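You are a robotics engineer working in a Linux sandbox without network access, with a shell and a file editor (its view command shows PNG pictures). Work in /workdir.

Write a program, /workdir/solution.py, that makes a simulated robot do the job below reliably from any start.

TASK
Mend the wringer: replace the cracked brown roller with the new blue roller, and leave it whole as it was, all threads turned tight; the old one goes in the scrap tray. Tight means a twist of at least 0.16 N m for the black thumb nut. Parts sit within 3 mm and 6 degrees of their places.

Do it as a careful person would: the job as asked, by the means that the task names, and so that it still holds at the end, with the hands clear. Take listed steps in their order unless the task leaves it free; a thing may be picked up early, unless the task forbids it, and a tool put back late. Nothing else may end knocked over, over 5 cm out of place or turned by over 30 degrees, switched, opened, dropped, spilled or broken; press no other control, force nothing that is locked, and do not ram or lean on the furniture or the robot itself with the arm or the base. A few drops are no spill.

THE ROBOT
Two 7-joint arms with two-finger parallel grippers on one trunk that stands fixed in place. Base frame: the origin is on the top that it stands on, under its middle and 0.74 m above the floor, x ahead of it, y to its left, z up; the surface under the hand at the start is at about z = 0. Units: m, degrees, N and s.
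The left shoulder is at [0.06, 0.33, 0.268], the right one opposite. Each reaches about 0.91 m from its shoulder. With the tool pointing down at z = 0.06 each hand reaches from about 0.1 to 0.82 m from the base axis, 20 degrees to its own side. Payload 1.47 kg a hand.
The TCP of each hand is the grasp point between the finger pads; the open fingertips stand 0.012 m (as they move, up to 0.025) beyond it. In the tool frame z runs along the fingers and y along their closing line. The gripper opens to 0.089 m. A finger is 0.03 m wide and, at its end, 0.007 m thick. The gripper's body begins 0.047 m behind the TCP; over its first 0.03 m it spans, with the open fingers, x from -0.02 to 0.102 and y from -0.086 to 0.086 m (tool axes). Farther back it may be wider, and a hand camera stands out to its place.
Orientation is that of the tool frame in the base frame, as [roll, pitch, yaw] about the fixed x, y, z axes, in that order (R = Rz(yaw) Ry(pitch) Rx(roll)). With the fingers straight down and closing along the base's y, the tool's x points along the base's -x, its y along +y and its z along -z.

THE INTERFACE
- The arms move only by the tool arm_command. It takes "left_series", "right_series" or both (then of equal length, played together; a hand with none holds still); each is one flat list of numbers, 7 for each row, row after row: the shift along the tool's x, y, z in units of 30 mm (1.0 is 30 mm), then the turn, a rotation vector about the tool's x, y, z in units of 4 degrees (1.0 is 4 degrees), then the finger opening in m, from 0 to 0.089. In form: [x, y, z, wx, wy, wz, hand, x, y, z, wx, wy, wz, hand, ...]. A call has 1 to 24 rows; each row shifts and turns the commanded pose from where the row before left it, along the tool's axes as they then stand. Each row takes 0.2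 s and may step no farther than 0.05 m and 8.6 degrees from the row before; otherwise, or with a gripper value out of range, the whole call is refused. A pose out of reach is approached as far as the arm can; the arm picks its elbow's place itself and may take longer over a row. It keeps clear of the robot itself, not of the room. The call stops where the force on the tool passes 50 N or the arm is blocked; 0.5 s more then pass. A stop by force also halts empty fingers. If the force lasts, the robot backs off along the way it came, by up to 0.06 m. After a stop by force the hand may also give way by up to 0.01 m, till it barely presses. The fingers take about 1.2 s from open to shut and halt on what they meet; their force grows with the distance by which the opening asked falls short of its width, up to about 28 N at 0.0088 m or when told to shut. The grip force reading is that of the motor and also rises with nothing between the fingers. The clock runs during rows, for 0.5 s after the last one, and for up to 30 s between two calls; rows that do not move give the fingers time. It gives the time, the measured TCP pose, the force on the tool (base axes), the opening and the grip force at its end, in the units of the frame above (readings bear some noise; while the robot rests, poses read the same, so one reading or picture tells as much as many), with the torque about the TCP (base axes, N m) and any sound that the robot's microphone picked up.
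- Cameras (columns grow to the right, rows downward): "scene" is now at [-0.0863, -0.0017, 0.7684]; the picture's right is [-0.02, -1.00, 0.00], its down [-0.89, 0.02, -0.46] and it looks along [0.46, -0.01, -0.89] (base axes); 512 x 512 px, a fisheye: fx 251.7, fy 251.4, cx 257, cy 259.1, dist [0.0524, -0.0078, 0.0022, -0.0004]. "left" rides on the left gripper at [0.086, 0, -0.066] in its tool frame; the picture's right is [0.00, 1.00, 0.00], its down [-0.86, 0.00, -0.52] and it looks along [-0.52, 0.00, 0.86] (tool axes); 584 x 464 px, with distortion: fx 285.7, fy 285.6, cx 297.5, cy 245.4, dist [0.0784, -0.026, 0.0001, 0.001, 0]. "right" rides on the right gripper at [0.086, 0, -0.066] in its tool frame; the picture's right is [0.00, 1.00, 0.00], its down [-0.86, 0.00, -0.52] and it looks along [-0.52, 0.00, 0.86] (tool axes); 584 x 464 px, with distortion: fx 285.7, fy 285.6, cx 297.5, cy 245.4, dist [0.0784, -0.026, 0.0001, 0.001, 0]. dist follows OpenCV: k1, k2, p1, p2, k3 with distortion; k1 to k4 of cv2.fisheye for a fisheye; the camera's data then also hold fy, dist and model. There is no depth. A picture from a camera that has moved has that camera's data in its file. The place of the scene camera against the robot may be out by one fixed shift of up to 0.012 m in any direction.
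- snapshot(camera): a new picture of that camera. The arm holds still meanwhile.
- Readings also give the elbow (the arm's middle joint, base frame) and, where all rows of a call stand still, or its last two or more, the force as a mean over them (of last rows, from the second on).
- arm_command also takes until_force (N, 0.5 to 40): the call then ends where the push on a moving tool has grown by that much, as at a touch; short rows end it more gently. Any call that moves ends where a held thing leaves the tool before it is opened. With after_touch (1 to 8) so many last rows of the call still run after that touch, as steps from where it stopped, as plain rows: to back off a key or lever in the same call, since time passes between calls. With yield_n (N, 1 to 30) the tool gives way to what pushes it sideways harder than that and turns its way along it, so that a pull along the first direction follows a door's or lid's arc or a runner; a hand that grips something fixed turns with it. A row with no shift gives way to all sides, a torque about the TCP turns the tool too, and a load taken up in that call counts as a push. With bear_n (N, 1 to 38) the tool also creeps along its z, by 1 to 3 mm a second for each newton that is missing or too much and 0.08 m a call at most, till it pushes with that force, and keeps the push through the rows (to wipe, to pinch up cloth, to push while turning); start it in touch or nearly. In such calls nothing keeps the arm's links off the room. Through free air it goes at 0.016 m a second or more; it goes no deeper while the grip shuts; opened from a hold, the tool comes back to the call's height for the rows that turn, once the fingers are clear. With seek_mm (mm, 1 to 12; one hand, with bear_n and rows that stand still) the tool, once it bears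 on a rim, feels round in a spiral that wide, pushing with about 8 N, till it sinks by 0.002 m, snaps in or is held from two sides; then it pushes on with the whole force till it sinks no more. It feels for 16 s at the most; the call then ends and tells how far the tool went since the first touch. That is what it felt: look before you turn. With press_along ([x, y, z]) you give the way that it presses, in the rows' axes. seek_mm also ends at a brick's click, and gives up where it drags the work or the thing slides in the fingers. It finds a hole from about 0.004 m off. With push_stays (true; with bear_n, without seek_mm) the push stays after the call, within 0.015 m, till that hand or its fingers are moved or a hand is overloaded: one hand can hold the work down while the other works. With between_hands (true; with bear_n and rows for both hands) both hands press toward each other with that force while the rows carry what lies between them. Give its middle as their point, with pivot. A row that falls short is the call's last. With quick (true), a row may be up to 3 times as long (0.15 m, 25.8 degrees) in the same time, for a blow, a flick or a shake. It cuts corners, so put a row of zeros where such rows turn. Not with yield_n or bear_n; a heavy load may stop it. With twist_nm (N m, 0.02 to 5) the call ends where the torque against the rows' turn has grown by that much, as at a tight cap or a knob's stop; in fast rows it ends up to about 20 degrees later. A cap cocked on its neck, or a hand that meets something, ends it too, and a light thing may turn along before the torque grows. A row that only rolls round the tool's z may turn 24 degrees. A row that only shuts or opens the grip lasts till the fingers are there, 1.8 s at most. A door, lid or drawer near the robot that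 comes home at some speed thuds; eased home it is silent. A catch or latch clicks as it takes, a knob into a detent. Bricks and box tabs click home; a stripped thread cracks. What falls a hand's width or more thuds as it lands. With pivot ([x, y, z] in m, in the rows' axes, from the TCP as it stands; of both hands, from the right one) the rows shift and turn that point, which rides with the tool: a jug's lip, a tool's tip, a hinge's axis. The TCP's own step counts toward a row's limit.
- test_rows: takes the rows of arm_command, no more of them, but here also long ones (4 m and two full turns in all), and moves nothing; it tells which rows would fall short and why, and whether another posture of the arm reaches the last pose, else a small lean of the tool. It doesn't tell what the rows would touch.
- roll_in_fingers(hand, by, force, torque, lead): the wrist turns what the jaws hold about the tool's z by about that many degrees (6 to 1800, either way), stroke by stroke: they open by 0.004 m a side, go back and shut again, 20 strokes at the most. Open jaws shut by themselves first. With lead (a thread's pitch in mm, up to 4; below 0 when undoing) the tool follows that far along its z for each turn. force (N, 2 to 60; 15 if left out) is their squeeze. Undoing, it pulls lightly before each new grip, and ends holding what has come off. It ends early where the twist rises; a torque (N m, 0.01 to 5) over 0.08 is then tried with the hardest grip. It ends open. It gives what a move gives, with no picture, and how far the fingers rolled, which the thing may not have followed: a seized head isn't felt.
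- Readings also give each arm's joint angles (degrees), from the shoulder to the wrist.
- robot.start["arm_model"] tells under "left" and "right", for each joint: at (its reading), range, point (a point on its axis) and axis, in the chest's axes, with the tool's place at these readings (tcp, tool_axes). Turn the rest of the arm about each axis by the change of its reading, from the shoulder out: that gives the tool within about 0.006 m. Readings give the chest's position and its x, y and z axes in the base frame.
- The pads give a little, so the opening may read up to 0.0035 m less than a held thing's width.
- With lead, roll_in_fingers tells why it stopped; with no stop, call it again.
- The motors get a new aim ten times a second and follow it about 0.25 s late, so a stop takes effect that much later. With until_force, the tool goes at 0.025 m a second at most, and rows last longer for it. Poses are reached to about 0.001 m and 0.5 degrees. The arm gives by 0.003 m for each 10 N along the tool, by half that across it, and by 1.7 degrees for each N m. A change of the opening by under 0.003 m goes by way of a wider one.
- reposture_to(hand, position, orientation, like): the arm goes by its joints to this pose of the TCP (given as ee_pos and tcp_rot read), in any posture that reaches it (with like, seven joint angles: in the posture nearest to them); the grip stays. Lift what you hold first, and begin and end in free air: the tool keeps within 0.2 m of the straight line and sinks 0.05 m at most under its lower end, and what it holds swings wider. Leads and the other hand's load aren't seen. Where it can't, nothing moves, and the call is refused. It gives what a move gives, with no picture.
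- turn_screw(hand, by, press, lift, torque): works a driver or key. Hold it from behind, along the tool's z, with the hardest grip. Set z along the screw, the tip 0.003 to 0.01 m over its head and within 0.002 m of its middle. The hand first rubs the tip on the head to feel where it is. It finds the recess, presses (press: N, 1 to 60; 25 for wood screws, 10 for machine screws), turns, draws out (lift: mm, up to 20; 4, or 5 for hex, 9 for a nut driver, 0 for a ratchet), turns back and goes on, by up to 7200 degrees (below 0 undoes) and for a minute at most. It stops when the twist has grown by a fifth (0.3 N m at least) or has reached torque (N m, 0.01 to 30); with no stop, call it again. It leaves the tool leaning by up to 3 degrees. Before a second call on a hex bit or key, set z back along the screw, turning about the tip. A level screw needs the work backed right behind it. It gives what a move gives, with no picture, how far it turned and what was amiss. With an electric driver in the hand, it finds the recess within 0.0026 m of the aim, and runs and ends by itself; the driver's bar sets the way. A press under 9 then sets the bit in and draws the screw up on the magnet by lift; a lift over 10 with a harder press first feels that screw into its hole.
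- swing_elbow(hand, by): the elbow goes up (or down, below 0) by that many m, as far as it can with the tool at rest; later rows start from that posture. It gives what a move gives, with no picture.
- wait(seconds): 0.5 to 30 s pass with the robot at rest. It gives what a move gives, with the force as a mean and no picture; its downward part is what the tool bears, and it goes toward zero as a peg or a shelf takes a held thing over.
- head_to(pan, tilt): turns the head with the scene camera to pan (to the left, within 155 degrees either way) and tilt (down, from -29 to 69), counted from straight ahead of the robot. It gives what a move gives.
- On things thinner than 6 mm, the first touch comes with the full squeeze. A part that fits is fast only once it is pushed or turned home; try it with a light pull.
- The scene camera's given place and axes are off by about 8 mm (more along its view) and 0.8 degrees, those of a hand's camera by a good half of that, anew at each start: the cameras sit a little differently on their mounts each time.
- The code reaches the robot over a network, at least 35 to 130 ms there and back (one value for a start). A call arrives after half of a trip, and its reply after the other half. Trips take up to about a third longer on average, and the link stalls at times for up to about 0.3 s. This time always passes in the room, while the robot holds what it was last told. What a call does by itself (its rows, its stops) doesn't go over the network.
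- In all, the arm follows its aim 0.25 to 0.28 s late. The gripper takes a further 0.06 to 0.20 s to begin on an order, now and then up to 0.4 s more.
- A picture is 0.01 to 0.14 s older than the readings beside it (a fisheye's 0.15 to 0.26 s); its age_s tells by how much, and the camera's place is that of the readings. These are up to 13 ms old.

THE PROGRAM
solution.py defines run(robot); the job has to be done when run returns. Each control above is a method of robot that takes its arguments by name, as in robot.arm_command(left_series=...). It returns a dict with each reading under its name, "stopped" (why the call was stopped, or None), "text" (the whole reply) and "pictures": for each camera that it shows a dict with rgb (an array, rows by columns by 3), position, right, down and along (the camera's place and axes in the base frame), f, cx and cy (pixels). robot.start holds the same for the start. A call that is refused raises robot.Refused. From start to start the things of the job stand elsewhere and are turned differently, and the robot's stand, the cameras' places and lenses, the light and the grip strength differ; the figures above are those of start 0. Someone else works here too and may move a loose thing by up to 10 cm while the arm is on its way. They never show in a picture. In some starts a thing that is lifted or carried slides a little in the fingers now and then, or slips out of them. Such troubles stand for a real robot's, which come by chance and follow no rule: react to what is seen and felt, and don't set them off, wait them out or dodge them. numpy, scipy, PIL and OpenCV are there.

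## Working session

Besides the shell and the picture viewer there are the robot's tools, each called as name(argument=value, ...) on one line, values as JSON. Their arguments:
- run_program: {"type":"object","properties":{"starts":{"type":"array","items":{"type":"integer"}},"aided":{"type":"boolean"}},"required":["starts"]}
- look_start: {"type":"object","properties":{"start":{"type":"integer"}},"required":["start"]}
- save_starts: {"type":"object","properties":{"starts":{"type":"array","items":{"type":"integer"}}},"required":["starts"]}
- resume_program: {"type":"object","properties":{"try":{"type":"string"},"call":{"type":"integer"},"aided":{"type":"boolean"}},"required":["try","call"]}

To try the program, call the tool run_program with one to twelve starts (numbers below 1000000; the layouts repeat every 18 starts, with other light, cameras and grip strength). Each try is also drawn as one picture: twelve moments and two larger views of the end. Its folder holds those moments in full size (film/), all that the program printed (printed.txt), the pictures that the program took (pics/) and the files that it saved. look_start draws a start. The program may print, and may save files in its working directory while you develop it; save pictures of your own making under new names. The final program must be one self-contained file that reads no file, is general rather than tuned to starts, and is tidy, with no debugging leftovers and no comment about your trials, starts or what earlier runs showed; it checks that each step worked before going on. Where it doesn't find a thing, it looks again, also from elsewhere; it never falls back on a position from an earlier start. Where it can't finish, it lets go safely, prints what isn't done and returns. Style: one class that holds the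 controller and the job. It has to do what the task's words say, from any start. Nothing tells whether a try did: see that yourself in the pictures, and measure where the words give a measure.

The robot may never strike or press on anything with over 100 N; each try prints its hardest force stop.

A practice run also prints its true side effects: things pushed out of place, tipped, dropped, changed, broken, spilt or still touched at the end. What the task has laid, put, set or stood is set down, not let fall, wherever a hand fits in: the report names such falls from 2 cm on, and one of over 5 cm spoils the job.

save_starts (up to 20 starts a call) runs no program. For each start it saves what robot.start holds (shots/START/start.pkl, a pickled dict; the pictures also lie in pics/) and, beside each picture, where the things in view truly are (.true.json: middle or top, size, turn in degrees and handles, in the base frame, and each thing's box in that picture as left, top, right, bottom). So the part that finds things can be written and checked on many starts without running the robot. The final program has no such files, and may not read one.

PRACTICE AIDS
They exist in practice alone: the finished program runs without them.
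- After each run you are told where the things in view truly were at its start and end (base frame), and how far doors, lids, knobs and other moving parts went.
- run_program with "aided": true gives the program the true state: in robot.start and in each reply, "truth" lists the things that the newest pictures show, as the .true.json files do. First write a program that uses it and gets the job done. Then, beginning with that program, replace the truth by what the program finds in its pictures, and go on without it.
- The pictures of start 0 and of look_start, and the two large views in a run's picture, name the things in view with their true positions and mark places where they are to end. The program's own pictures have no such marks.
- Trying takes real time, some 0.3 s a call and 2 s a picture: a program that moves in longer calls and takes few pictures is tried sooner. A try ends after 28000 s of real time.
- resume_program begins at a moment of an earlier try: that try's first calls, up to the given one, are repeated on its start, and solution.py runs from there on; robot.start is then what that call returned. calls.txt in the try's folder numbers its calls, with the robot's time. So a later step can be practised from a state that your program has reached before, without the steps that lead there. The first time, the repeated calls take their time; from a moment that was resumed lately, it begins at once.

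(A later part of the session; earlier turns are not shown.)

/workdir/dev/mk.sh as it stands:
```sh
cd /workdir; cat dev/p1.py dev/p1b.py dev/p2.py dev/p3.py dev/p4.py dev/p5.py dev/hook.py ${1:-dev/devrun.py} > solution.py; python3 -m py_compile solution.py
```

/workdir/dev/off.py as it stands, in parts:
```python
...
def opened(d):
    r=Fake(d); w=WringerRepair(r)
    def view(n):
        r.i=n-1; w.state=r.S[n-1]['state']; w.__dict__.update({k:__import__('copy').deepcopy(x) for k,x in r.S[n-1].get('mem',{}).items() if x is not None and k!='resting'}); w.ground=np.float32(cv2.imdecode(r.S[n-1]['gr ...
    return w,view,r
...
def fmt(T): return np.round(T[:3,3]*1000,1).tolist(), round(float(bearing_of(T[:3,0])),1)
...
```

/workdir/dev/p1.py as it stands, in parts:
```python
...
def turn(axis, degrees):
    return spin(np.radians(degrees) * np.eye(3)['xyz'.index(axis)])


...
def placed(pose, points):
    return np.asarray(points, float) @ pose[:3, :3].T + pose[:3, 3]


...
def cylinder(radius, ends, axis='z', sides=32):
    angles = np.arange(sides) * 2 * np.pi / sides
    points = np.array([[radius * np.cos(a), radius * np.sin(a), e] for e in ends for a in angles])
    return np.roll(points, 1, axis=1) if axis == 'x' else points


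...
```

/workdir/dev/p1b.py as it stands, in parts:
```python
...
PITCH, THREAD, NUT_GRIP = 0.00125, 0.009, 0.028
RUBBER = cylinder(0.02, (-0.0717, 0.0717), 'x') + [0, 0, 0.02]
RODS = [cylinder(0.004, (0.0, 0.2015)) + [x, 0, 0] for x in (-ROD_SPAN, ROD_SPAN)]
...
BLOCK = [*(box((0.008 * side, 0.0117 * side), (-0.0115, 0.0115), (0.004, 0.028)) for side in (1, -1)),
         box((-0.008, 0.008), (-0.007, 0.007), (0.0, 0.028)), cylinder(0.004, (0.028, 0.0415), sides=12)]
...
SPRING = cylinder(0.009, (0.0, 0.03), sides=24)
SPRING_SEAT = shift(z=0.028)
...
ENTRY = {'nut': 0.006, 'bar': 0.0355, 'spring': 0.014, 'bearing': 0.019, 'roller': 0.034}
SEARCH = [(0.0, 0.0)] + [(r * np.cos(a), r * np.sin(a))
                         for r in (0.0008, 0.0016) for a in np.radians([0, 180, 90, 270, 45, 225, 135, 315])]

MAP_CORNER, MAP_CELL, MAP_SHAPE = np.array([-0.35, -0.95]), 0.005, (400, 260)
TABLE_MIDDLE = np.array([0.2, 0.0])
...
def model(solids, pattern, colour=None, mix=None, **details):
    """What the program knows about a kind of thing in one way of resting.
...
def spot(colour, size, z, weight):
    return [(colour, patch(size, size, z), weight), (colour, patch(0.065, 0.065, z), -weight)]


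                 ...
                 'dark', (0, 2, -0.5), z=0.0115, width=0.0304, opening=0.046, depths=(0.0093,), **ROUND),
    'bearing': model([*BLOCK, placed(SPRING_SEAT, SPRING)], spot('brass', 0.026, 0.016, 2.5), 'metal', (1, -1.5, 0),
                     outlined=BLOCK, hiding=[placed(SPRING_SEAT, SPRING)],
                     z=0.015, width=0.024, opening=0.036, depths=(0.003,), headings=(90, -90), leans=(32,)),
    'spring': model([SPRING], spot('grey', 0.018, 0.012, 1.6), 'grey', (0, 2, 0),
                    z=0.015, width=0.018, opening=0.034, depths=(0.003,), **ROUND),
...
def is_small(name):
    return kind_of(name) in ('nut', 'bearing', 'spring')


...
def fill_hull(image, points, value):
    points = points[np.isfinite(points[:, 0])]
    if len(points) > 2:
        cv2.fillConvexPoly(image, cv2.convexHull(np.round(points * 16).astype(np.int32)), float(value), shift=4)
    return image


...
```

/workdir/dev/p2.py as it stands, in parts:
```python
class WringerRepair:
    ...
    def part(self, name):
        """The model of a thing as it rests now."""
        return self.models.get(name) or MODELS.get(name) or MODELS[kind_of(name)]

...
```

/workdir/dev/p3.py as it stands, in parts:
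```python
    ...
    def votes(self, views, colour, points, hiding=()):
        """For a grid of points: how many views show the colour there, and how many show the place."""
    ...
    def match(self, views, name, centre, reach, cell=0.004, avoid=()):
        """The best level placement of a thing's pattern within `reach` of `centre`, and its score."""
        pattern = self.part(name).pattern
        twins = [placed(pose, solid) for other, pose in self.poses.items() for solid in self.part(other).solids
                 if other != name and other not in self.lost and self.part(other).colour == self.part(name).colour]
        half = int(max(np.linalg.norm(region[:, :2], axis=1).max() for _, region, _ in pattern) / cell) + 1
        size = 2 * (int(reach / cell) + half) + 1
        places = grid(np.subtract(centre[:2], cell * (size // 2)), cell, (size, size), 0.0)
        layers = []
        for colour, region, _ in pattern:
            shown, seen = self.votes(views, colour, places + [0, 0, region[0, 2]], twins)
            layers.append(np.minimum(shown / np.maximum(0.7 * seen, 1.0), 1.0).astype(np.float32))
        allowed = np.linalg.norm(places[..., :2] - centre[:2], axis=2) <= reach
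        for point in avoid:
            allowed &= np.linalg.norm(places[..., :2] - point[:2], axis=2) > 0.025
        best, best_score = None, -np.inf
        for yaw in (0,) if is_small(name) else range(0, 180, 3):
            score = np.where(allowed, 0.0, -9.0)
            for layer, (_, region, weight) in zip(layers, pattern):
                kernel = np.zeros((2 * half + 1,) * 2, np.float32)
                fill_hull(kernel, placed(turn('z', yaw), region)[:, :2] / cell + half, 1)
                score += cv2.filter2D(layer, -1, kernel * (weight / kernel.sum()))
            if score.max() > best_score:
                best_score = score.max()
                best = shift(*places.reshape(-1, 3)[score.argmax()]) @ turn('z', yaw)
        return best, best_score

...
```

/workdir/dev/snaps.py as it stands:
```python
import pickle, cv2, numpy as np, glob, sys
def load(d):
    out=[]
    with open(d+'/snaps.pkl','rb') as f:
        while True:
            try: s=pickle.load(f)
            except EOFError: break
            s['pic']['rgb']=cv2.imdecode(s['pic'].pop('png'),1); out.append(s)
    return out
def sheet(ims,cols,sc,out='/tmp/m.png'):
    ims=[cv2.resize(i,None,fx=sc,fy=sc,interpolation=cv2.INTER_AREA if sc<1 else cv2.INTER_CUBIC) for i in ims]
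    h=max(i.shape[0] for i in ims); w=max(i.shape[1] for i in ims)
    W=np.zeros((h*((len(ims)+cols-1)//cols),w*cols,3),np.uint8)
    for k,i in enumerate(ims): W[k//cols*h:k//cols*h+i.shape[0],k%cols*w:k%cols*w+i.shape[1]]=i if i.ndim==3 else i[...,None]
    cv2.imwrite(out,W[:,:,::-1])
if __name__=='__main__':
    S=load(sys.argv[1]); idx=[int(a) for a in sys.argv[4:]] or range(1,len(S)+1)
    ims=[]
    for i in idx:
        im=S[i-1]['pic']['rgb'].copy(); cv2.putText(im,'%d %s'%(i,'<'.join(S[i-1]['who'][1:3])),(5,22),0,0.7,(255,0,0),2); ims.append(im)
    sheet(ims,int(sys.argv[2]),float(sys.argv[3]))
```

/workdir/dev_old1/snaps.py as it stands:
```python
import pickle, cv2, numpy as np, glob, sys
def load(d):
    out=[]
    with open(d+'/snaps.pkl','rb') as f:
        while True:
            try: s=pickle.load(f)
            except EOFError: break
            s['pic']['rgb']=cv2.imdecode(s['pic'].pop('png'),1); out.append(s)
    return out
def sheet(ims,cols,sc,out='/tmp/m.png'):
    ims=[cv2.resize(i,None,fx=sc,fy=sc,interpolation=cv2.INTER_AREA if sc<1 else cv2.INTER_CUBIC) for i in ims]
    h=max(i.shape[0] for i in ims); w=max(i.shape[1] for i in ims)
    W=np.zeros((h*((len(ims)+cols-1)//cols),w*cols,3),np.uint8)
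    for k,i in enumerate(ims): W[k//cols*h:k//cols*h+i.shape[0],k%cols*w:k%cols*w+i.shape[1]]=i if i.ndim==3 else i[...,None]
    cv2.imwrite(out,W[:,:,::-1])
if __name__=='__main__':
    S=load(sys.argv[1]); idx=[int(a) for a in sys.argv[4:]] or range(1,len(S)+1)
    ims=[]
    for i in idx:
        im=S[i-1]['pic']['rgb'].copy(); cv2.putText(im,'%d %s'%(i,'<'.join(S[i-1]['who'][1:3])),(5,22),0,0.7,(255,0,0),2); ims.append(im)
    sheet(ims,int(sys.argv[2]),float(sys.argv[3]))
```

View /workdir/start0/pics/000_scene.png

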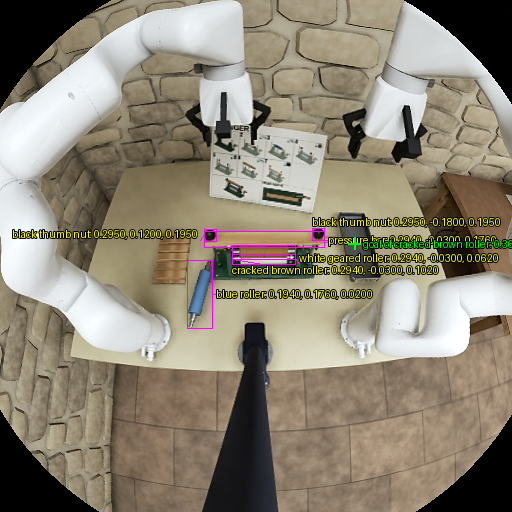

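```bash
cd /workdir && grep -E "^#|true" runs/011_start29/log.txt | cut -c1-220 | head -170
```

```text
# found wringer ([296.0, 222.0, 0.0], 90.0) 0.8
# found tray ([362.0, -132.0, 0.0], 3.0) 0.74
# found new roller ([200.0, 480.0, 0.0], 135.0) 0.71
# handle 0.0
# handle 0.86016166
# rod far nut ([295.2, 70.7, 186.5], -90.0) 0.97
# rod far nut ([295.0, 70.7, 186.3], -90.0) 0.94
# rod near nut ([295.0, 370.7, 185.9], -90.0) 0.9
# wringer ([295.0, 220.7, 0.0], -90.0) 0.299972976099637
# set down far nut 1.1 True
# set down near nut -0.2 True
  true [('ure bar', [0.294, 0.22, 0.176], -90.0, 1), (' roller', [0.294, 0.22, 0.102], -90.0, 6)]
# plan bar left True ([295.0, 220.7, 192.7], -90.0) [-0.  0. -1.] ([290.0, 690.0, 26.7], -0.0) [-0. -0. -1.]
  true [('ure bar', [0.295, 0.22, 0.176], -90.0, 0), (' roller', [0.294, 0.22, 0.102], -90.0, 6)]
# in fingers bar ([294.8, 220.7, 166.0], -90.0) ([294.5, 220.7, 166.0], -90.0) 0.61 along 0.01
# set down bar 8.3 True
  true [('bearing', [0.294, 0.115, 0.129], -90.0, 3), (' spring', [0.293, 0.115, 0.151], -90.0, 3)]
# plan far bearing left True ([283.3, 115.7, 141.7], -0.0) [ 0.53 -0.   -0.85] ([158.3, -30.0, 33.7], -0.0) [ 0.53 -0.   -0.85]
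  true [(' spring', [0.293, 0.115, 0.151], -90.0, 3), ('bearing', [0.294, 0.115, 0.129], -90.0, 3)]
# in fingers far bearing ([295.0, 115.0, 108.0], -90.1) ([295.3, 114.8, 108.0], -90.1) 0.75 along -0.32
# set down far bearing 2.3 True
  true [('bearing', [0.294, 0.325, 0.129], -90.0, 3), (' spring', [0.293, 0.325, 0.151], -90.0, 3)]
# plan near bearing left True ([306.6, 325.7, 141.7], 180.0) [-0.53  0.   -0.85] ([395.8, 440.1, 33.7], -120.0) [-0.26 -0.46 -0.85]
  true [('bearing', [0.294, 0.326, 0.129], -90.0, 3), (' spring', [0.293, 0.326, 0.151], -90.0, 3)]
# in fingers near bearing ([295.0, 325.5, 108.0], -89.9) ([296.4, 325.6, 108.0], -89.9) 0.67 along 1.43
# set down near bearing 0.6 True
  true [('ap tray', [0.365, -0.13, 0.015], -90.0, 0), ('bearing', [0.172, -0.03, 0.021], -90.0, 0)]
# match tray ([374.0, -124.0, 0.0], 177.0) 0.81
# recognise tray ([374.0, -124.0, 0.0], 177.0) [('tray', ([366.3, -128.3, 0.0], -0.3), np.float32(0.83), np.float64(0.97))]
  true [(' roller', [0.294, 0.22, 0.102], -90.0, 6), ('umb nut', [0.429, 0.369, 0.009], 62.0, 0)]
# plan old roller left True ([295.0, 220.7, 118.0], 90.0) [ 0. -0. -1.] ([366.3, -128.3, 40.0], -0.3) [-0. -0. -1.]
  true [(' roller', [0.295, 0.22, 0.102], -90.0, 6), ('umb nut', [0.429, 0.369, 0.009], 62.0, 0)]
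# in fingers old roller ([295.1, 220.7, 82.0], -90.2) ([295.2, 218.5, 82.0], -90.2) 0.55 along 2.18
# set down old roller 2.3 True
  true [(' roller', [0.369, -0.127, 0.024], 180.0, 6), ('ap tray', [0.365, -0.13, 0.015], -90.0, 0)]
# confirm old roller ([369.7, -126.5, 4.0], -0.4) 0.85 0.9 2.7 0.1
  true [(' roller', [0.206, 0.481, 0.02], 136.0, 0), ('ure bar', [0.29, 0.69, 0.01], 0.0, 0)]
# match new roller ([200.0, 476.0, 0.0], 132.0) 0.83
# recognise new roller ([200.0, 476.0, 0.0], 132.0) [('new roller', ([205.7, 481.4, 0.0], 135.7), np.float32(0.78), np.float64(0.68))]
# plan new roller left True ([207.3, 483.0, 35.8], -44.3) [-0.1  -0.1  -0.99] ([295.0, 220.7, 118.0], -90.0) [-0.  0. -1.]
  true [(' roller', [0.129, 0.536, 0.02], 137.0, 7), ('ure bar', [0.29, 0.69, 0.01], 0.0, 0)]
# confirm new roller ([211.8, 479.6, 0.0], 139.2) 0.04 0.12 6.4 3.4
  true [(' roller', [0.129, 0.536, 0.02], 137.0, 7), ('bearing', [0.39, 0.429, 0.021], -30.0, 0)]
# match new roller ([117.7, 537.4, 0.0], 132.0) 0.85
  true [(' roller', [0.129, 0.536, 0.02], 137.0, 7), ('ure bar', [0.29, 0.69, 0.01], 0.0, 0)]
# recognise new roller ([117.7, 537.4, 0.0], 132.0) [('new roller', ([128.0, 537.4, 0.0], 136.6), np.float32(0.91), np.float64(0.69))]
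# plan new roller left True ([126.6, 538.7, 26.8], -43.4) [ 0.19 -0.18 -0.97] ([295.0, 222.5, 108.8], -90.0) [-0.   -0.26 -0.97]
  true [(' roller', [0.129, 0.536, 0.02], 137.0, 7), ('ure bar', [0.29, 0.69, 0.01], 0.0, 0)]
# confirm new roller ([130.3, 535.2, 0.0], 136.6) 0.82 0.92 3.3 0.0
  true [(' roller', [0.129, 0.536, 0.02], 137.0, 6), ('ure bar', [0.29, 0.69, 0.01], 0.0, 0)]
# in fingers new roller ([127.8, 537.2, 0.0], 136.6) ([130.9, 534.6, 0.0], 136.6) 0.88 along -4.02
  true [(' roller', [0.295, 0.222, 0.145], 90.0, 7), ('umb nut', [0.429, 0.369, 0.009], 62.0, 0)]
# sag new roller ([294.8, 219.7, 124.6], 90.1) ([294.8, 219.7, 125.2], 90.1) 0.68 ([294.9, 220.2, 125.5], 90.1) 0.75
# fit in new roller [0. 0.] 3 30.1 [ 0.3 -0.2]
# fit in new roller [0. 0.] 8 28.7 [ 0.9 -0.5]
# fit in new roller [0.0008 0.    ] 3 29.0 [ 0.1 -0.4]
# fit in new roller [0.0008 0.    ] 8 26.9 [ 0.3 -0.8]
# fit in new roller [-0.0008  0.    ] 3 28.6 [0.3 0.2]
# fit in new roller [-0.0008  0.    ] 8 28.4 [0.4 0.2]
# fit in new roller [0.     0.0008] 3 28.9 [ 0.2 -0.5]
# fit in new roller [0.     0.0008] 8 28.5 [ 0.1 -0.5]
# fit in new roller [-0.     -0.0008] 3 28.3 [ 0.8 -0.5]
# fit in new roller [-0.     -0.0008] 8 26.3 [ 0.6 -0.7]
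# fit in new roller [0.0006 0.0006] 3 23.2 [-0.4 -1.7]
# fit in new roller [0.0006 0.0006] 8 22.7 [ 0.1 -1.7]
# fit in new roller [-0.0006 -0.0006] 3 28.4 [1.4 0.5]
# fit in new roller [-0.0006 -0.0006] 8 28.0 [1.2 0.4]
# fit in new roller [-0.0006  0.0006] 3 28.8 [-0.1  0. ]
# fit in new roller [-0.0006  0.0006] 8 25.7 [-0.1  0.9]
# fit in new roller [ 0.0006 -0.0006] 3 27.7 [1.2 0.9]
# fit in new roller [ 0.0006 -0.0006] 8 26.5 [1.1 0.5]
# fit in new roller [0.0016 0.    ] 3 23.4 [ 0.  -0.3]
# fit in new roller [0.0016 0.    ] 8 22.9 [ 0.2 -0.2]
# fit in new roller [-0.0016  0.    ] 3 27.6 [ 0.5 -0.5]
# fit in new roller [-0.0016  0.    ] 8 25.1 [0.2 0.4]
# fit in new roller [0.     0.0016] 3 30.8 [ 0. -0.]
# fit in new roller [0.     0.0016] 8 30.5 [ 0.2 -0.1]
# fit in new roller [-0.     -0.0016] 3 26.5 [ 1. -0.]
# fit in new roller [-0.     -0.0016] 8 24.5 [1.2 0.1]
# fit in new roller [0.0011 0.0011] 3 28.9 [-0.2 -0.6]
# fit in new roller [0.0011 0.0011] 8 25.6 [-0.6  0. ]
# fit in new roller [-0.0011 -0.0011] 3 25.4 [ 1.  -0.6]
# fit in new roller [-0.0011 -0.0011] 8 23.5 [ 0.8 -0.5]
# fit in new roller [-0.0011  0.0011] 3 28.5 [-0.  -0.7]
# fit in new roller [-0.0011  0.0011] 8 26.4 [-0.1 -0.6]
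# fit in new roller [ 0.0011 -0.0011] 3 23.9 [ 0.2 -0.8]
# fit in new roller [ 0.0011 -0.0011] 8 21.8 [ 1.  -0.5]
# set down new roller 4.0 True
  true [(' roller', [0.531, 0.573, 0.02], 90.0, 6), ('bearing', [0.39, 0.429, 0.021], -30.0, 0)]
# confirm new roller ([530.8, 574.1, 0.0], 89.7) 0.88 0.92 4.4 0.2
# match new roller ([526.6, 573.7, 0.0], 90.0) 0.88
# recognise new roller ([526.6, 573.7, 0.0], 90.0) [('new roller', ([530.8, 574.2, 0.0], 89.7), np.float32(0.88), np.float64(0.92))]
# plan new roller left True ([530.8, 574.2, 27.0], 89.7) [ 0. -0. -1.] ([295.0, 220.7, 109.0], 90.0) [ 0. -0. -1.]
  true [(' roller', [0.531, 0.573, 0.02], 90.0, 6), ('bearing', [0.39, 0.429, 0.021], -30.0, 0)]
# confirm new roller ([530.6, 574.1, 0.0], 89.6) 0.89 0.91 0.3 0.0
  true [(' roller', [0.531, 0.573, 0.02], 90.0, 5), ('umb nut', [0.429, 0.369, 0.009], 62.0, 0)]
# in fingers new roller ([531.3, 574.1, -0.0], 89.7) ([530.9, 576.0, -0.0], 89.7) 0.78 along -1.87
  true [(' roller', [0.292, 0.218, 0.143], 90.0, 6), ('umb nut', [0.429, 0.369, 0.009], 62.0, 0)]
# sag new roller ([292.5, 221.4, 123.5], 89.7) ([292.5, 221.4, 123.1], 89.7) 0.64 ([292.7, 221.4, 123.5], 89.7) 0.68
# fit in new roller [0. 0.] 3 31.5 [ 0.6 -0.2]
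# fit in new roller [0. 0.] 8 31.1 [ 1.1 -0. ]
# fit in new roller [0.0008 0.    ] 3 30.1 [ 0.1 -0.2]
# fit in new roller [0.0008 0.    ] 8 29.1 [ 0.1 -0.7]
# fit in new roller [-0.0008  0.    ] 3 26.8 [-0.1  0.5]
# fit in new roller [-0.0008  0.    ] 8 24.0 [-0.5  0.5]
# fit in new roller [0.     0.0008] 3 29.5 [-0.1  0.3]
# fit in new roller [0.     0.0008] 8 28.4 [0.  0.8]
# fit in new roller [-0.     -0.0008] 3 30.7 [-0.7 -0.8]
# fit in new roller [-0.     -0.0008] 8 28.2 [ 0.2 -1. ]
# fit in new roller [0.0006 0.0006] 3 29.6 [-0.1 -0.1]
# fit in new roller [0.0006 0.0006] 8 28.6 [ 0.1 -0.3]
# fit in new roller [-0.0006 -0.0006] 3 25.8 [0.6 0.6]
# fit in new roller [-0.0006 -0.0006] 8 6.1 [0.3 1.1]
  true [('bearing', [0.39, 0.429, 0.021], -30.0, 0), (' spring', [0.39, 0.429, 0.043], -30.0, 0)]
# confirm near bearing ([388.6, 429.0, 0.0], -29.4) 0.98 0.68 2.5 0.6
# plan near bearing left True ([394.3, 439.1, 33.7], -119.4) [-0.26 -0.46 -0.85] ([306.6, 325.7, 141.7], 180.0) [-0.53  0.   -0.85]
  true [('bearing', [0.39, 0.429, 0.021], -30.0, 0), (' spring', [0.39, 0.429, 0.043], -30.0, 0)]
# confirm near bearing ([391.2, 431.4, 0.0], -28.8) 0.98 0.75 3.6 0.6
  true [(' spring', [0.389, 0.43, 0.043], -29.0, 0), ('bearing', [0.39, 0.429, 0.021], -29.0, 0)]
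# in fingers near bearing ([390.1, 430.0, 0.0], -29.2) ([390.3, 433.2, 0.0], -29.2) 0.6 along 2.87
  true [('bearing', [0.29, 0.327, 0.152], -90.0, 0), (' spring', [0.29, 0.327, 0.174], -90.0, 0)]
# sag near bearing ([293.4, 326.9, 133.5], -90.1) ([293.4, 327.0, 134.1], -90.1) 0.6 ([292.6, 327.0, 134.3], -90.1) 0.7
# fit in near bearing [0. 0.] 3 23.3 [ 1.1 -0.7]
# fit in near bearing [0. 0.] 8 2.3 [ 3.1 -0.1]
  true [('bearing', [0.172, -0.03, 0.021], -90.0, 0), (' spring', [0.172, -0.029, 0.043], -90.0, 0)]
# confirm far bearing ([171.8, -25.5, 0.0], -88.0) 0.94 0.71 5.0 2.0
# match far bearing ([171.4, -30.4, 0.0], 0.0) 0.86
  true [('bearing', [0.172, -0.03, 0.021], -90.0, 0), (' spring', [0.172, -0.029, 0.043], -90.0, 0)]
  true [('bearing', [0.172, -0.03, 0.021], -90.0, 0), (' spring', [0.172, -0.029, 0.043], -90.0, 0)]
  true [('bearing', [0.172, -0.03, 0.021], -90.0, 0), (' spring', [0.172, -0.029, 0.043], -90.0, 0)]
# recognise far bearing ([171.4, -30.4, 0.0], 0.0) [('bearing', ([172.2, -29.4, 0.0], 88.1), np.float32(0.72), np.float64(0.76)), ('edgewise bearing', ([168.7, -28.9, 0.0], 178.7), np.float32(0.6), np.float64(0.54))]
# plan far bearing left True ([160.5, -29.0, 33.7], -1.9) [ 0.53 -0.02 -0.85] ([283.3, 115.7, 141.7], -0.0) [ 0.53 -0.   -0.85]
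  true [(' spring', [0.172, -0.029, 0.043], -90.0, 0), ('bearing', [0.172, -0.03, 0.021], -90.0, 0)]
# confirm far bearing ([170.1, -29.0, 0.0], 88.3) 0.95 0.54 2.1 0.1
  true [('bearing', [0.172, -0.029, 0.021], -91.0, 0), (' spring', [0.172, -0.028, 0.043], -91.0, 0)]
# in fingers far bearing ([171.3, -29.0, 0.0], 89.3) ([169.2, -29.5, 0.0], 89.3) 0.72 along 2.14
  true [(' spring', [0.298, 0.117, 0.179], -90.0, 0), ('bearing', [0.299, 0.117, 0.157], -90.0, 0)]
# sag far bearing ([295.9, 117.2, 135.4], 89.9) ([295.9, 117.2, 135.7], 89.9) 0.72 ([296.2, 117.7, 136.0], 89.9) 0.89
# fit in far bearing [0. 0.] 3 21.1 [-0.2 -0.7]
# fit in far bearing [0. 0.] 8 20.4 [-0.9 -1.8]
# fit in far bearing [0.0008 0.    ] 3 21.8 [0.5 0. ]
# fit in far bearing [0.0008 0.    ] 8 21.9 [ 1.  -0.3]
# fit in far bearing [-0.0008  0.    ] 3 21.1 [-0.1 -1.2]
# fit in far bearing [-0.0008  0.    ] 8 19.3 [-1.2 -0.7]
# fit in far bearing [0.     0.0008] 3 21.9 [0.2 0.5]
# fit in far bearing [0.     0.0008] 8 21.9 [0.5 0.5]
# fit in far bearing [-0.     -0.0008] 3 21.3 [0.3 0.2]
# fit in far bearing [-0.     -0.0008] 8 15.9 [-1.4 -0.2]
# fit in far bearing [0.0006 0.0006] 3 21.9 [0.5 0.2]
# fit in far bearing [0.0006 0.0006] 8 20.9 [-0.8  0.9]
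# fit in far bearing [-0.0006 -0.0006] 3 19.8 [-0.4 -0.5]
# fit in far bearing [-0.0006 -0.0006] 8 19.4 [-0.6 -0.6]
# fit in far bearing [-0.0006  0.0006] 3 21.7 [-0.1 -0.5]
# fit in far bearing [-0.0006  0.0006] 8 21.6 [ 0.2 -1. ]
# fit in far bearing [ 0.0006 -0.0006] 3 20.9 [-0.1 -0.5]
# fit in far bearing [ 0.0006 -0.0006] 8 17.6 [-1.4  0.6]
# fit in far bearing [0.0016 0.    ] 3 21.9 [ 0.5 -0.1]
# fit in far bearing [0.0016 0.    ] 8 21.9 [0.6 0.2]
# fit in far bearing [-0.0016  0.    ] 3 21.9 [ 0.7 -0.6]
# fit in far bearing [-0.0016  0.    ] 8 21.9 [ 0.8 -0.4]
# fit in far bearing [0.     0.0016] 3 21.8 [ 0.7 -0.3]
# fit in far bearing [0.     0.0016] 8 21.7 [ 0.7 -1. ]
# fit in far bearing [-0.     -0.0016] 3 20.5 [0.9 1. ]
# fit in far bearing [-0.     -0.0016] 8 17.6 [-0.4 -0.5]
# fit in far bearing [0.0011 0.0011] 3 22.0 [-0.3 -0.2]
# fit in far bearing [0.0011 0.0011] 8 21.9 [ 0.1 -0.2]
# fit in far bearing [-0.0011 -0.0011] 3 21.4 [ 0.8 -0.7]
# fit in far bearing [-0.0011 -0.0011] 8 19.5 [ 0.1 -1.1]
# fit in far bearing [-0.0011  0.0011] 3 21.9 [ 0.8 -0.3]
# fit in far bearing [-0.0011  0.0011] 8 22.0 [-0.2 -1.2]
```

View /workdir/runs/011_start20/film.png

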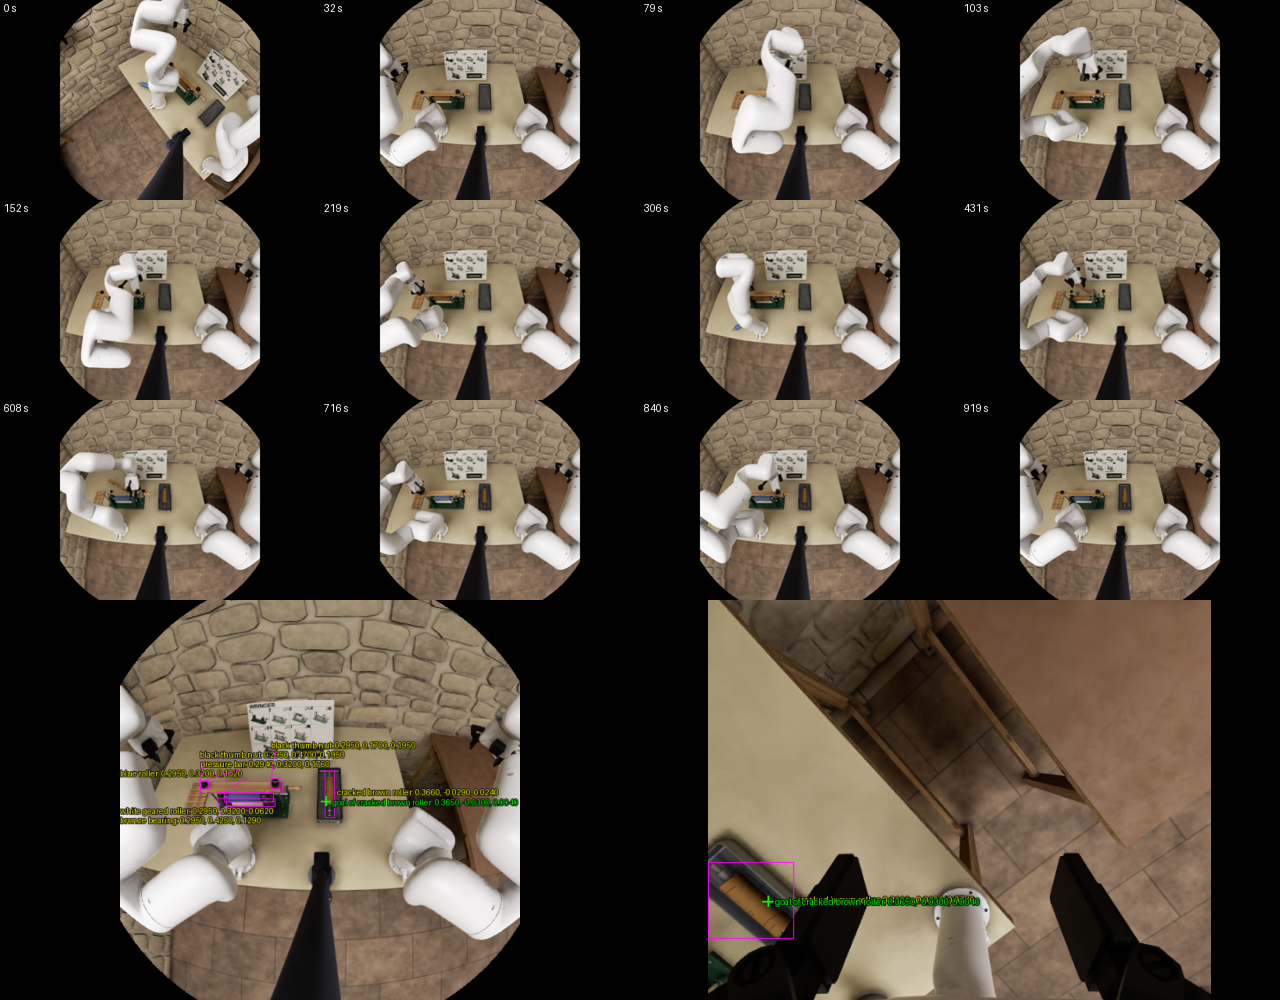

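```bash
cd /workdir && rm -rf dev_old2 && cp -r dev dev_old2 && python3 - <<'E'
import re
def sub(f,a,b):
    s=open(f).read(); assert s.count(a)==1,(f,a,s.count(a)); open(f,'w').write(s.replace(a,b))
sub('dev/p1b.py',"RUBBER = cylinder(0.02, (-0.0717, 0.0717), 'x') + [0, 0, 0.02]",
 "RUBBER = np.concatenate([cylinder(0.02, (-0.072, 0.072), 'x'), cylinder(0.018, (-0.074, 0.074), 'x')]) + [0, 0, 0.02]")
sub('dev/p1b.py',"""SEARCH = [(0.0, 0.0)] + [(r * np.cos(a), r * np.sin(a))
                         for r in (0.0008, 0.0016) for a in np.radians([0, 180, 90, 270, 45, 225, 135, 315])]
""","""# Offsets along and across the fingers at which a part is tried where it catches.
SEARCH = 0.001 * np.array([(0, 0), (1.2, 0), (-1.2, 0), (0, 0.9), (0, -0.9), (2.4, 0), (-2.4, 0),
                           (1.2, 0.9), (-1.2, -0.9), (1.2, -0.9), (-1.2, 0.9), (3.6, 0), (-3.6, 0)])
""")
sub('dev/p1b.py',"""    'bearing': model([*BLOCK, placed(SPRING_SEAT, SPRING)], spot('brass', 0.026, 0.016, 2.5), 'metal', (1, -1.5, 0),
                     outlined=BLOCK, hiding=[placed(SPRING_SEAT, SPRING)],
""","""    'bearing': model([*BLOCK, placed(SPRING_SEAT, SPRING)],
                     spot('brass', 0.026, 0.016, 1.6) + spot('metal', 0.026, 0.016, 0.6), 'metal', (1, -1.5, 0),
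                     outlined=BLOCK, hiding=[placed(SPRING_SEAT, SPRING)],
""")
sub('dev/p3.py',"""        pattern = self.part(name).pattern
        twins = [placed(pose, solid) for other, pose in self.poses.items() for solid in self.part(other).solids
                 if other != name and other not in self.lost and self.part(other).colour == self.part(name).colour]
""","""        def share(colour, z):
            shown, seen = self.votes(views, colour, places + [0, 0, z], others)
            return np.minimum(shown / np.maximum(0.7 * seen, 1.0), 1.0).astype(np.float32)

        pattern = self.part(name).pattern
        others = [placed(pose, solid) for other, pose in self.poses.items() for solid in self.part(other).solids
                  if other not in (name, 'wringer', 'tray')]
""")
sub('dev/p3.py',"""        layers = []
        for colour, region, _ in pattern:
            shown, seen = self.votes(views, colour, places + [0, 0, region[0, 2]], twins)
            layers.append(np.minimum(shown / np.maximum(0.7 * seen, 1.0), 1.0).astype(np.float32))
""","""        layers = [share(colour, region[0, 2]) for colour, region, _ in pattern]
        in_the_open = 0.3 + cv2.blur(share('table', 0.0), (2 * half + 1,) * 2) if is_small(name) else 1.0
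""")
sub('dev/p3.py',"""            score = np.where(allowed, 0.0, -9.0)
            for layer, (_, region, weight) in zip(layers, pattern):
                kernel = np.zeros((2 * half + 1,) * 2, np.float32)
                fill_hull(kernel, placed(turn('z', yaw), region)[:, :2] / cell + half, 1)
                score += cv2.filter2D(layer, -1, kernel * (weight / kernel.sum()))
""","""            score = np.where(allowed, 0.0, -9.0)
            for layer, (_, region, weight) in zip(layers, pattern):
                kernel = np.zeros((2 * half + 1,) * 2, np.float32)
                fill_hull(kernel, placed(turn('z', yaw), region)[:, :2] / cell + half, 1)
                score += in_the_open * cv2.filter2D(layer, -1, kernel * (weight / kernel.sum()))
""")
E
for d in 011_start18 011_start19 011_start25 011_start22; do echo == $d; grep -E "^#|snap" runs/$d/log.txt | awk '/snap/{printf "%s:%s ", $2, $4; next} {print ""; print substr($0,1,130)}' | sed 's/look<//g; s/<transfer[a-z<_]*//g' | grep -v "^$" | grep -A100 -m1 DROPPED | grep -v "fit in" | cut -c1-260 | head -45; done
```

```text
== 011_start18
# DROPPED old roller ([411.2, -109.1, 153.4], -94.8)
31:overlocate 
# match old roller ([381.6, -18.7, 0.0], 99.0) 0.68
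32:overlocate 
# recognise old roller ([381.6, -18.7, 0.0], 99.0) [('old roller', ([384.5, -26.1, 0.0], -85.9), np.float32(0.92), np.float64(0.75
33:overlocate<in_tray 
# confirm tray ([363.9, -380.4, 0.0], -0.4) 0.66 0.94 0.2 0.1
34:overchoose 
# plan old roller left True ([387.9, -10.8, 35.4], -85.9) [-0.27 -0.02 -0.96] ([348.9, -375.9, 39.4], -0.4) [-0.   -0.28 -0.96]
35:close_in 
# confirm old roller ([384.1, -27.6, 0.0], -86.0) 0.89 0.76 1.6 0.1
36:in_fingers<close_in 
# in fingers old roller ([383.9, -26.5, 0.1], -86.3) ([384.8, -27.7, 0.1], -86.3) 0.87 along -1.12
# set down old roller 6.9 True
37:overlocate<mend 
# confirm old roller ([360.2, -395.6, 4.0], -1.3) 0.79 0.74 15.9 0.9
# match old roller ([351.2, -395.9, 0.0], 174.0) 0.68
# recognise old roller ([351.2, -395.9, 0.0], 174.0) [('old roller', ([359.3, -395.7, 0.0], -1.3), np.float32(0.97), np.float64(0.
38:overlocate 
# match new roller ([190.0, 178.0, 0.0], 168.0) 0.9
# recognise new roller ([190.0, 178.0, 0.0], 168.0) [('new roller', ([195.2, 175.7, 0.0], 168.4), np.float32(0.97), np.float64(0.9
# plan new roller left True ([195.2, 175.7, 27.0], -11.6) [-0. -0. -1.] ([296.1, -30.1, 109.0], -90.0) [-0.  0. -1.]
39:close_in 
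# confirm new roller ([196.2, 175.8, 0.0], 168.4) 0.86 0.9 1.0 0.0
40:in_fingers<close_in 
# in fingers new roller ([195.6, 175.9, -0.0], 168.7) ([196.2, 176.1, -0.0], 168.7) 0.57 along -0.56
41:sag<fit_in<deliver 
# sag new roller ([295.0, -27.9, 125.4], 89.8) ([295.0, -27.9, 122.4], 89.8) 0.37 ([296.1, -27.1, 124.9], 89.8) 0.76
42:overlocate 
# confirm near bearing ([407.4, 30.3, 0.0], -60.0) 0.0 0.0 0.0 0.0
# match near bearing ([437.4, 44.3, 0.0], 0.0) 1.74
43:overlocate 44:overlocate 45:overlocate 
# recognise near bearing ([437.4, 44.3, 0.0], 0.0) [('lying bearing', ([440.2, 45.1, 0.0], 21.6), np.float32(0.69), np.float64(0.8
# plan near bearing left True ([448.1, 48.2, 30.5], 21.6) [-0.24 -0.1  -0.97] ([599.8, 262.3, 28.0], -128.4) [-0.54 -0.68 -0.5 ]
46:close_in 
# confirm near bearing ([444.7, 47.1, 0.0], 20.9) 0.66 0.77 5.0 0.8
47:overlocate 
# match near bearing ([436.2, 43.1, 0.0], 0.0) 1.71
48:overlocate 49:overlocate 50:overlocate 
# recognise near bearing ([436.2, 43.1, 0.0], 0.0) [('lying bearing', ([440.2, 45.2, 0.0], 21.7), np.float32(0.7), np.float64(0.84
# plan near bearing left True ([448.1, 48.3, 30.5], 21.7) [-0.24 -0.1  -0.97] ([599.8, 262.3, 28.0], -128.3) [-0.54 -0.68 -0.5 ]
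51:close_in 
# confirm near bearing ([444.3, 47.1, 0.0], 20.7) 0.69 0.75 4.5 1.0
52:overlocate 
# match near bearing ([436.2, 43.2, 0.0], 0.0) 1.73
== 011_start19
# DROPPED far bearing ([287.0, 204.5, 168.8], 179.7)
26:overlocate 
# match far bearing ([339.2, 290.5, 0.0], 0.0) 1.77
27:overlocate 28:overlocate 29:overlocate 
# recognise far bearing ([339.2, 290.5, 0.0], 0.0) [('lying bearing', ([336.3, 297.8, 0.0], 175.6), np.float32(0.74), np.float64(0
30:overchoose 31:overchoose 
# plan far bearing left False ([336.3, 297.8, 32.5], -109.4) [-0.  0. -1.] ([350.0, 90.0, 32.5], -49.4) [-0. -0. -1.]
32:close_in 
# confirm far bearing ([337.1, 297.9, 0.0], 175.0) 0.67 0.84 0.9 0.6
# set down far bearing -0.3 True
33:overlocate 
# match far bearing ([354.0, 90.8, 0.0], 0.0) 1.77
34:overlocate 35:overlocate 36:overlocate 
# recognise far bearing ([354.0, 90.8, 0.0], 0.0) [('edgewise bearing', ([354.8, 96.7, 0.0], 56.7), np.float32(0.78), np.float64(0
# plan far bearing left True ([359.5, 103.8, 30.5], 56.7) [-0.14 -0.22 -0.97] ([274.3, -149.1, 28.0], -3.3) [ 0.86 -0.05 -0.5 ]
37:close_in 
# confirm far bearing ([355.1, 96.9, 0.0], 56.7) 0.7 0.8 0.4 0.0
38:in_fingers<close_in 
# in fingers far bearing ([355.0, 96.6, -0.0], 56.8) ([355.8, 99.0, -0.0], 56.8) 0.51 along -2.47
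# set down far bearing 16.9 True
# set down far bearing -0.2 True
39:overlocate 
# match far bearing ([164.1, -150.7, 0.0], 0.0) 1.82
40:overlocate 41:overlocate 42:overlocate 
# recognise far bearing ([164.1, -150.7, 0.0], 0.0) [('edgewise bearing', ([166.2, -149.9, 0.0], -8.1), np.float32(0.76), np.float
# plan far bearing left True ([174.6, -151.1, 30.5], -8.1) [-0.26  0.04 -0.97] ([164.1, -175.4, 28.0], -68.1) [ 0.32 -0.8  -0.5 ]
43:close_in 
# confirm far bearing ([167.4, -149.2, 0.0], -4.7) 0.73 0.65 1.4 3.4
44:in_fingers<close_in 
# in fingers far bearing ([166.7, -149.3, 0.0], -3.2) ([169.6, -148.6, 0.0], -3.2) 0.8 along -2.93
# set down far bearing 19.7 True
45:look 
== 011_start25
== 011_start22
# DROPPED far nut ([326.7, -120.8, 190.0], -25.7)
68:overlocate 
# match far nut ([417.7, -238.2, 0.0], 0.0) 0.59
69:overlocate 70:overlocate 71:overlocate 
# recognise far nut ([417.7, -238.2, 0.0], 0.0) [('nut', ([419.0, -245.0, 0.0], 64.4), np.float32(0.84), np.float64(0.71)), ('lyin
# plan far nut left True ([419.0, -245.0, 26.9], -85.6) [-0. -0. -1.] ([245.3, -129.4, 222.4], -90.0) [-0.  0. -1.]
72:close_in 
# confirm far nut ([419.2, -245.6, 0.0], 64.4) 0.72 0.52 0.6 0.0
73:in_fingers<close_in 
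# in fingers far nut ([418.1, -245.2, -0.0], 64.4) ([418.3, -245.5, -0.0], 64.4) 0.5 along -0.28
74:sag<fit_in<deliver 
# sag far nut ([244.8, -128.9, 209.3], 60.0) ([244.8, -128.9, 209.7], 60.0) 0.58 ([245.3, -126.5, 207.5], 60.0) 0.96
# tight 8 the twist at the wrist rose to the torque asked for 11.0
75:circle<screw_on<mend 76:circle<screw_on<mend 77:circle<screw_on<mend 78:circle<screw_on<mend 
# nut at ([245.2, -129.3, 186.8], -90.0) 0.8824668
79:look 
```

```bash
cd /workdir && cat > dev/t16.py <<'E'
exec(open('/workdir/dev/off.py').read())
def tr(v,key): return [(t['centre'],t['tilt']) for t in v['truth'] if key in t['name']]
for d in ('011_start18','011_start25','011_start19'):
    w,view,r=opened('runs/'+d)
    sur=[i+1 for i,s in enumerate(r.S) if 'survey' in s['who']]
    groups=[sur[i:i+9] for i in range(0,len(sur),9)]
    print(d,[g[0] for g in groups])
    for g in groups[1:2]:
        V=[view(i) for i in g]; view(g[0])
        T={}
        for v in V:
            for t in v['truth'] or []:
                if 'centre' in t and any(k in t['name'] for k in ('nut','bearing','spring')): T[(t['name'][-7:],tuple(t['centre']))]=t['tilt']
        print(T)
        for name in ('near bearing','far bearing','near nut','far nut'):
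            if name in w.seated: continue
            avoid=[]; out=[]; t0=time.time()
            for k in range(3):
                p,s=w.match(V,name,TABLE_MIDDLE,0.85,0.004,avoid); avoid.append(p[:3,3]); out.append((fmt(p)[0][:2],round(float(s),2)))
            print(' ',name,fmt(w.poses[name])[0],out,round(time.time()-t0,1))
E
python3 dev/t16.py
```

```text
011_start18 [1, 72]
{('bearing', (0.594, 0.253, 0.021)): 0, (' spring', (0.594, 0.253, 0.043)): 0, ('bearing', (0.13, -0.109, 0.021)): 0, (' spring', (0.131, -0.109, 0.043)): 0, ('umb nut', (0.433, 0.111, 0.009)): 0, ('umb nut', (0.43, -0.051, 0.009)): 0}
  near bearing [522.9, 336.5, 0.0] [([592.0, 252.0], 1.47), ([532.0, -780.0], 0.85), ([208.0, -764.0], 0.7)] 4.3
  far bearing [131.8, -109.2, 0.0] [([592.0, 252.0], 1.36), ([132.0, -108.0], 1.12), ([532.0, -780.0], 0.75)] 5.2
  near nut [431.8, 110.5, 0.0] [([432.0, 108.0], 1.14), ([236.0, -340.0], 0.53), ([496.0, -340.0], 0.44)] 3.4
  far nut [429.8, -51.2, 0.0] [([428.0, -52.0], 1.12), ([236.0, -340.0], 0.53), ([496.0, -340.0], 0.44)] 4.1
011_start25 [1, 41, 72]
{('bearing', (0.246, 0.175, 0.129)): 3, (' spring', (0.247, 0.176, 0.151)): 3, ('bearing', (0.112, -0.151, 0.021)): 0, (' spring', (0.112, -0.151, 0.043)): 0, ('umb nut', (0.35, 0.17, 0.009)): 0, ('umb nut', (0.37, -0.071, 0.009)): 0}
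  far bearing [110.2, -151.2, 0.0] [([116.0, -148.0], 1.13), ([608.0, -652.0], 0.85), ([196.0, 360.0], 0.8)] 8.4
  near nut [350.1, 168.9, 0.0] [([352.0, 172.0], 0.88), ([188.0, -324.0], 0.51), ([452.0, -324.0], 0.51)] 3.2
  far nut [370.0, -70.6, 0.0] [([372.0, -68.0], 1.04), ([188.0, -324.0], 0.51), ([452.0, -324.0], 0.51)] 3.5
011_start19 [1]
```

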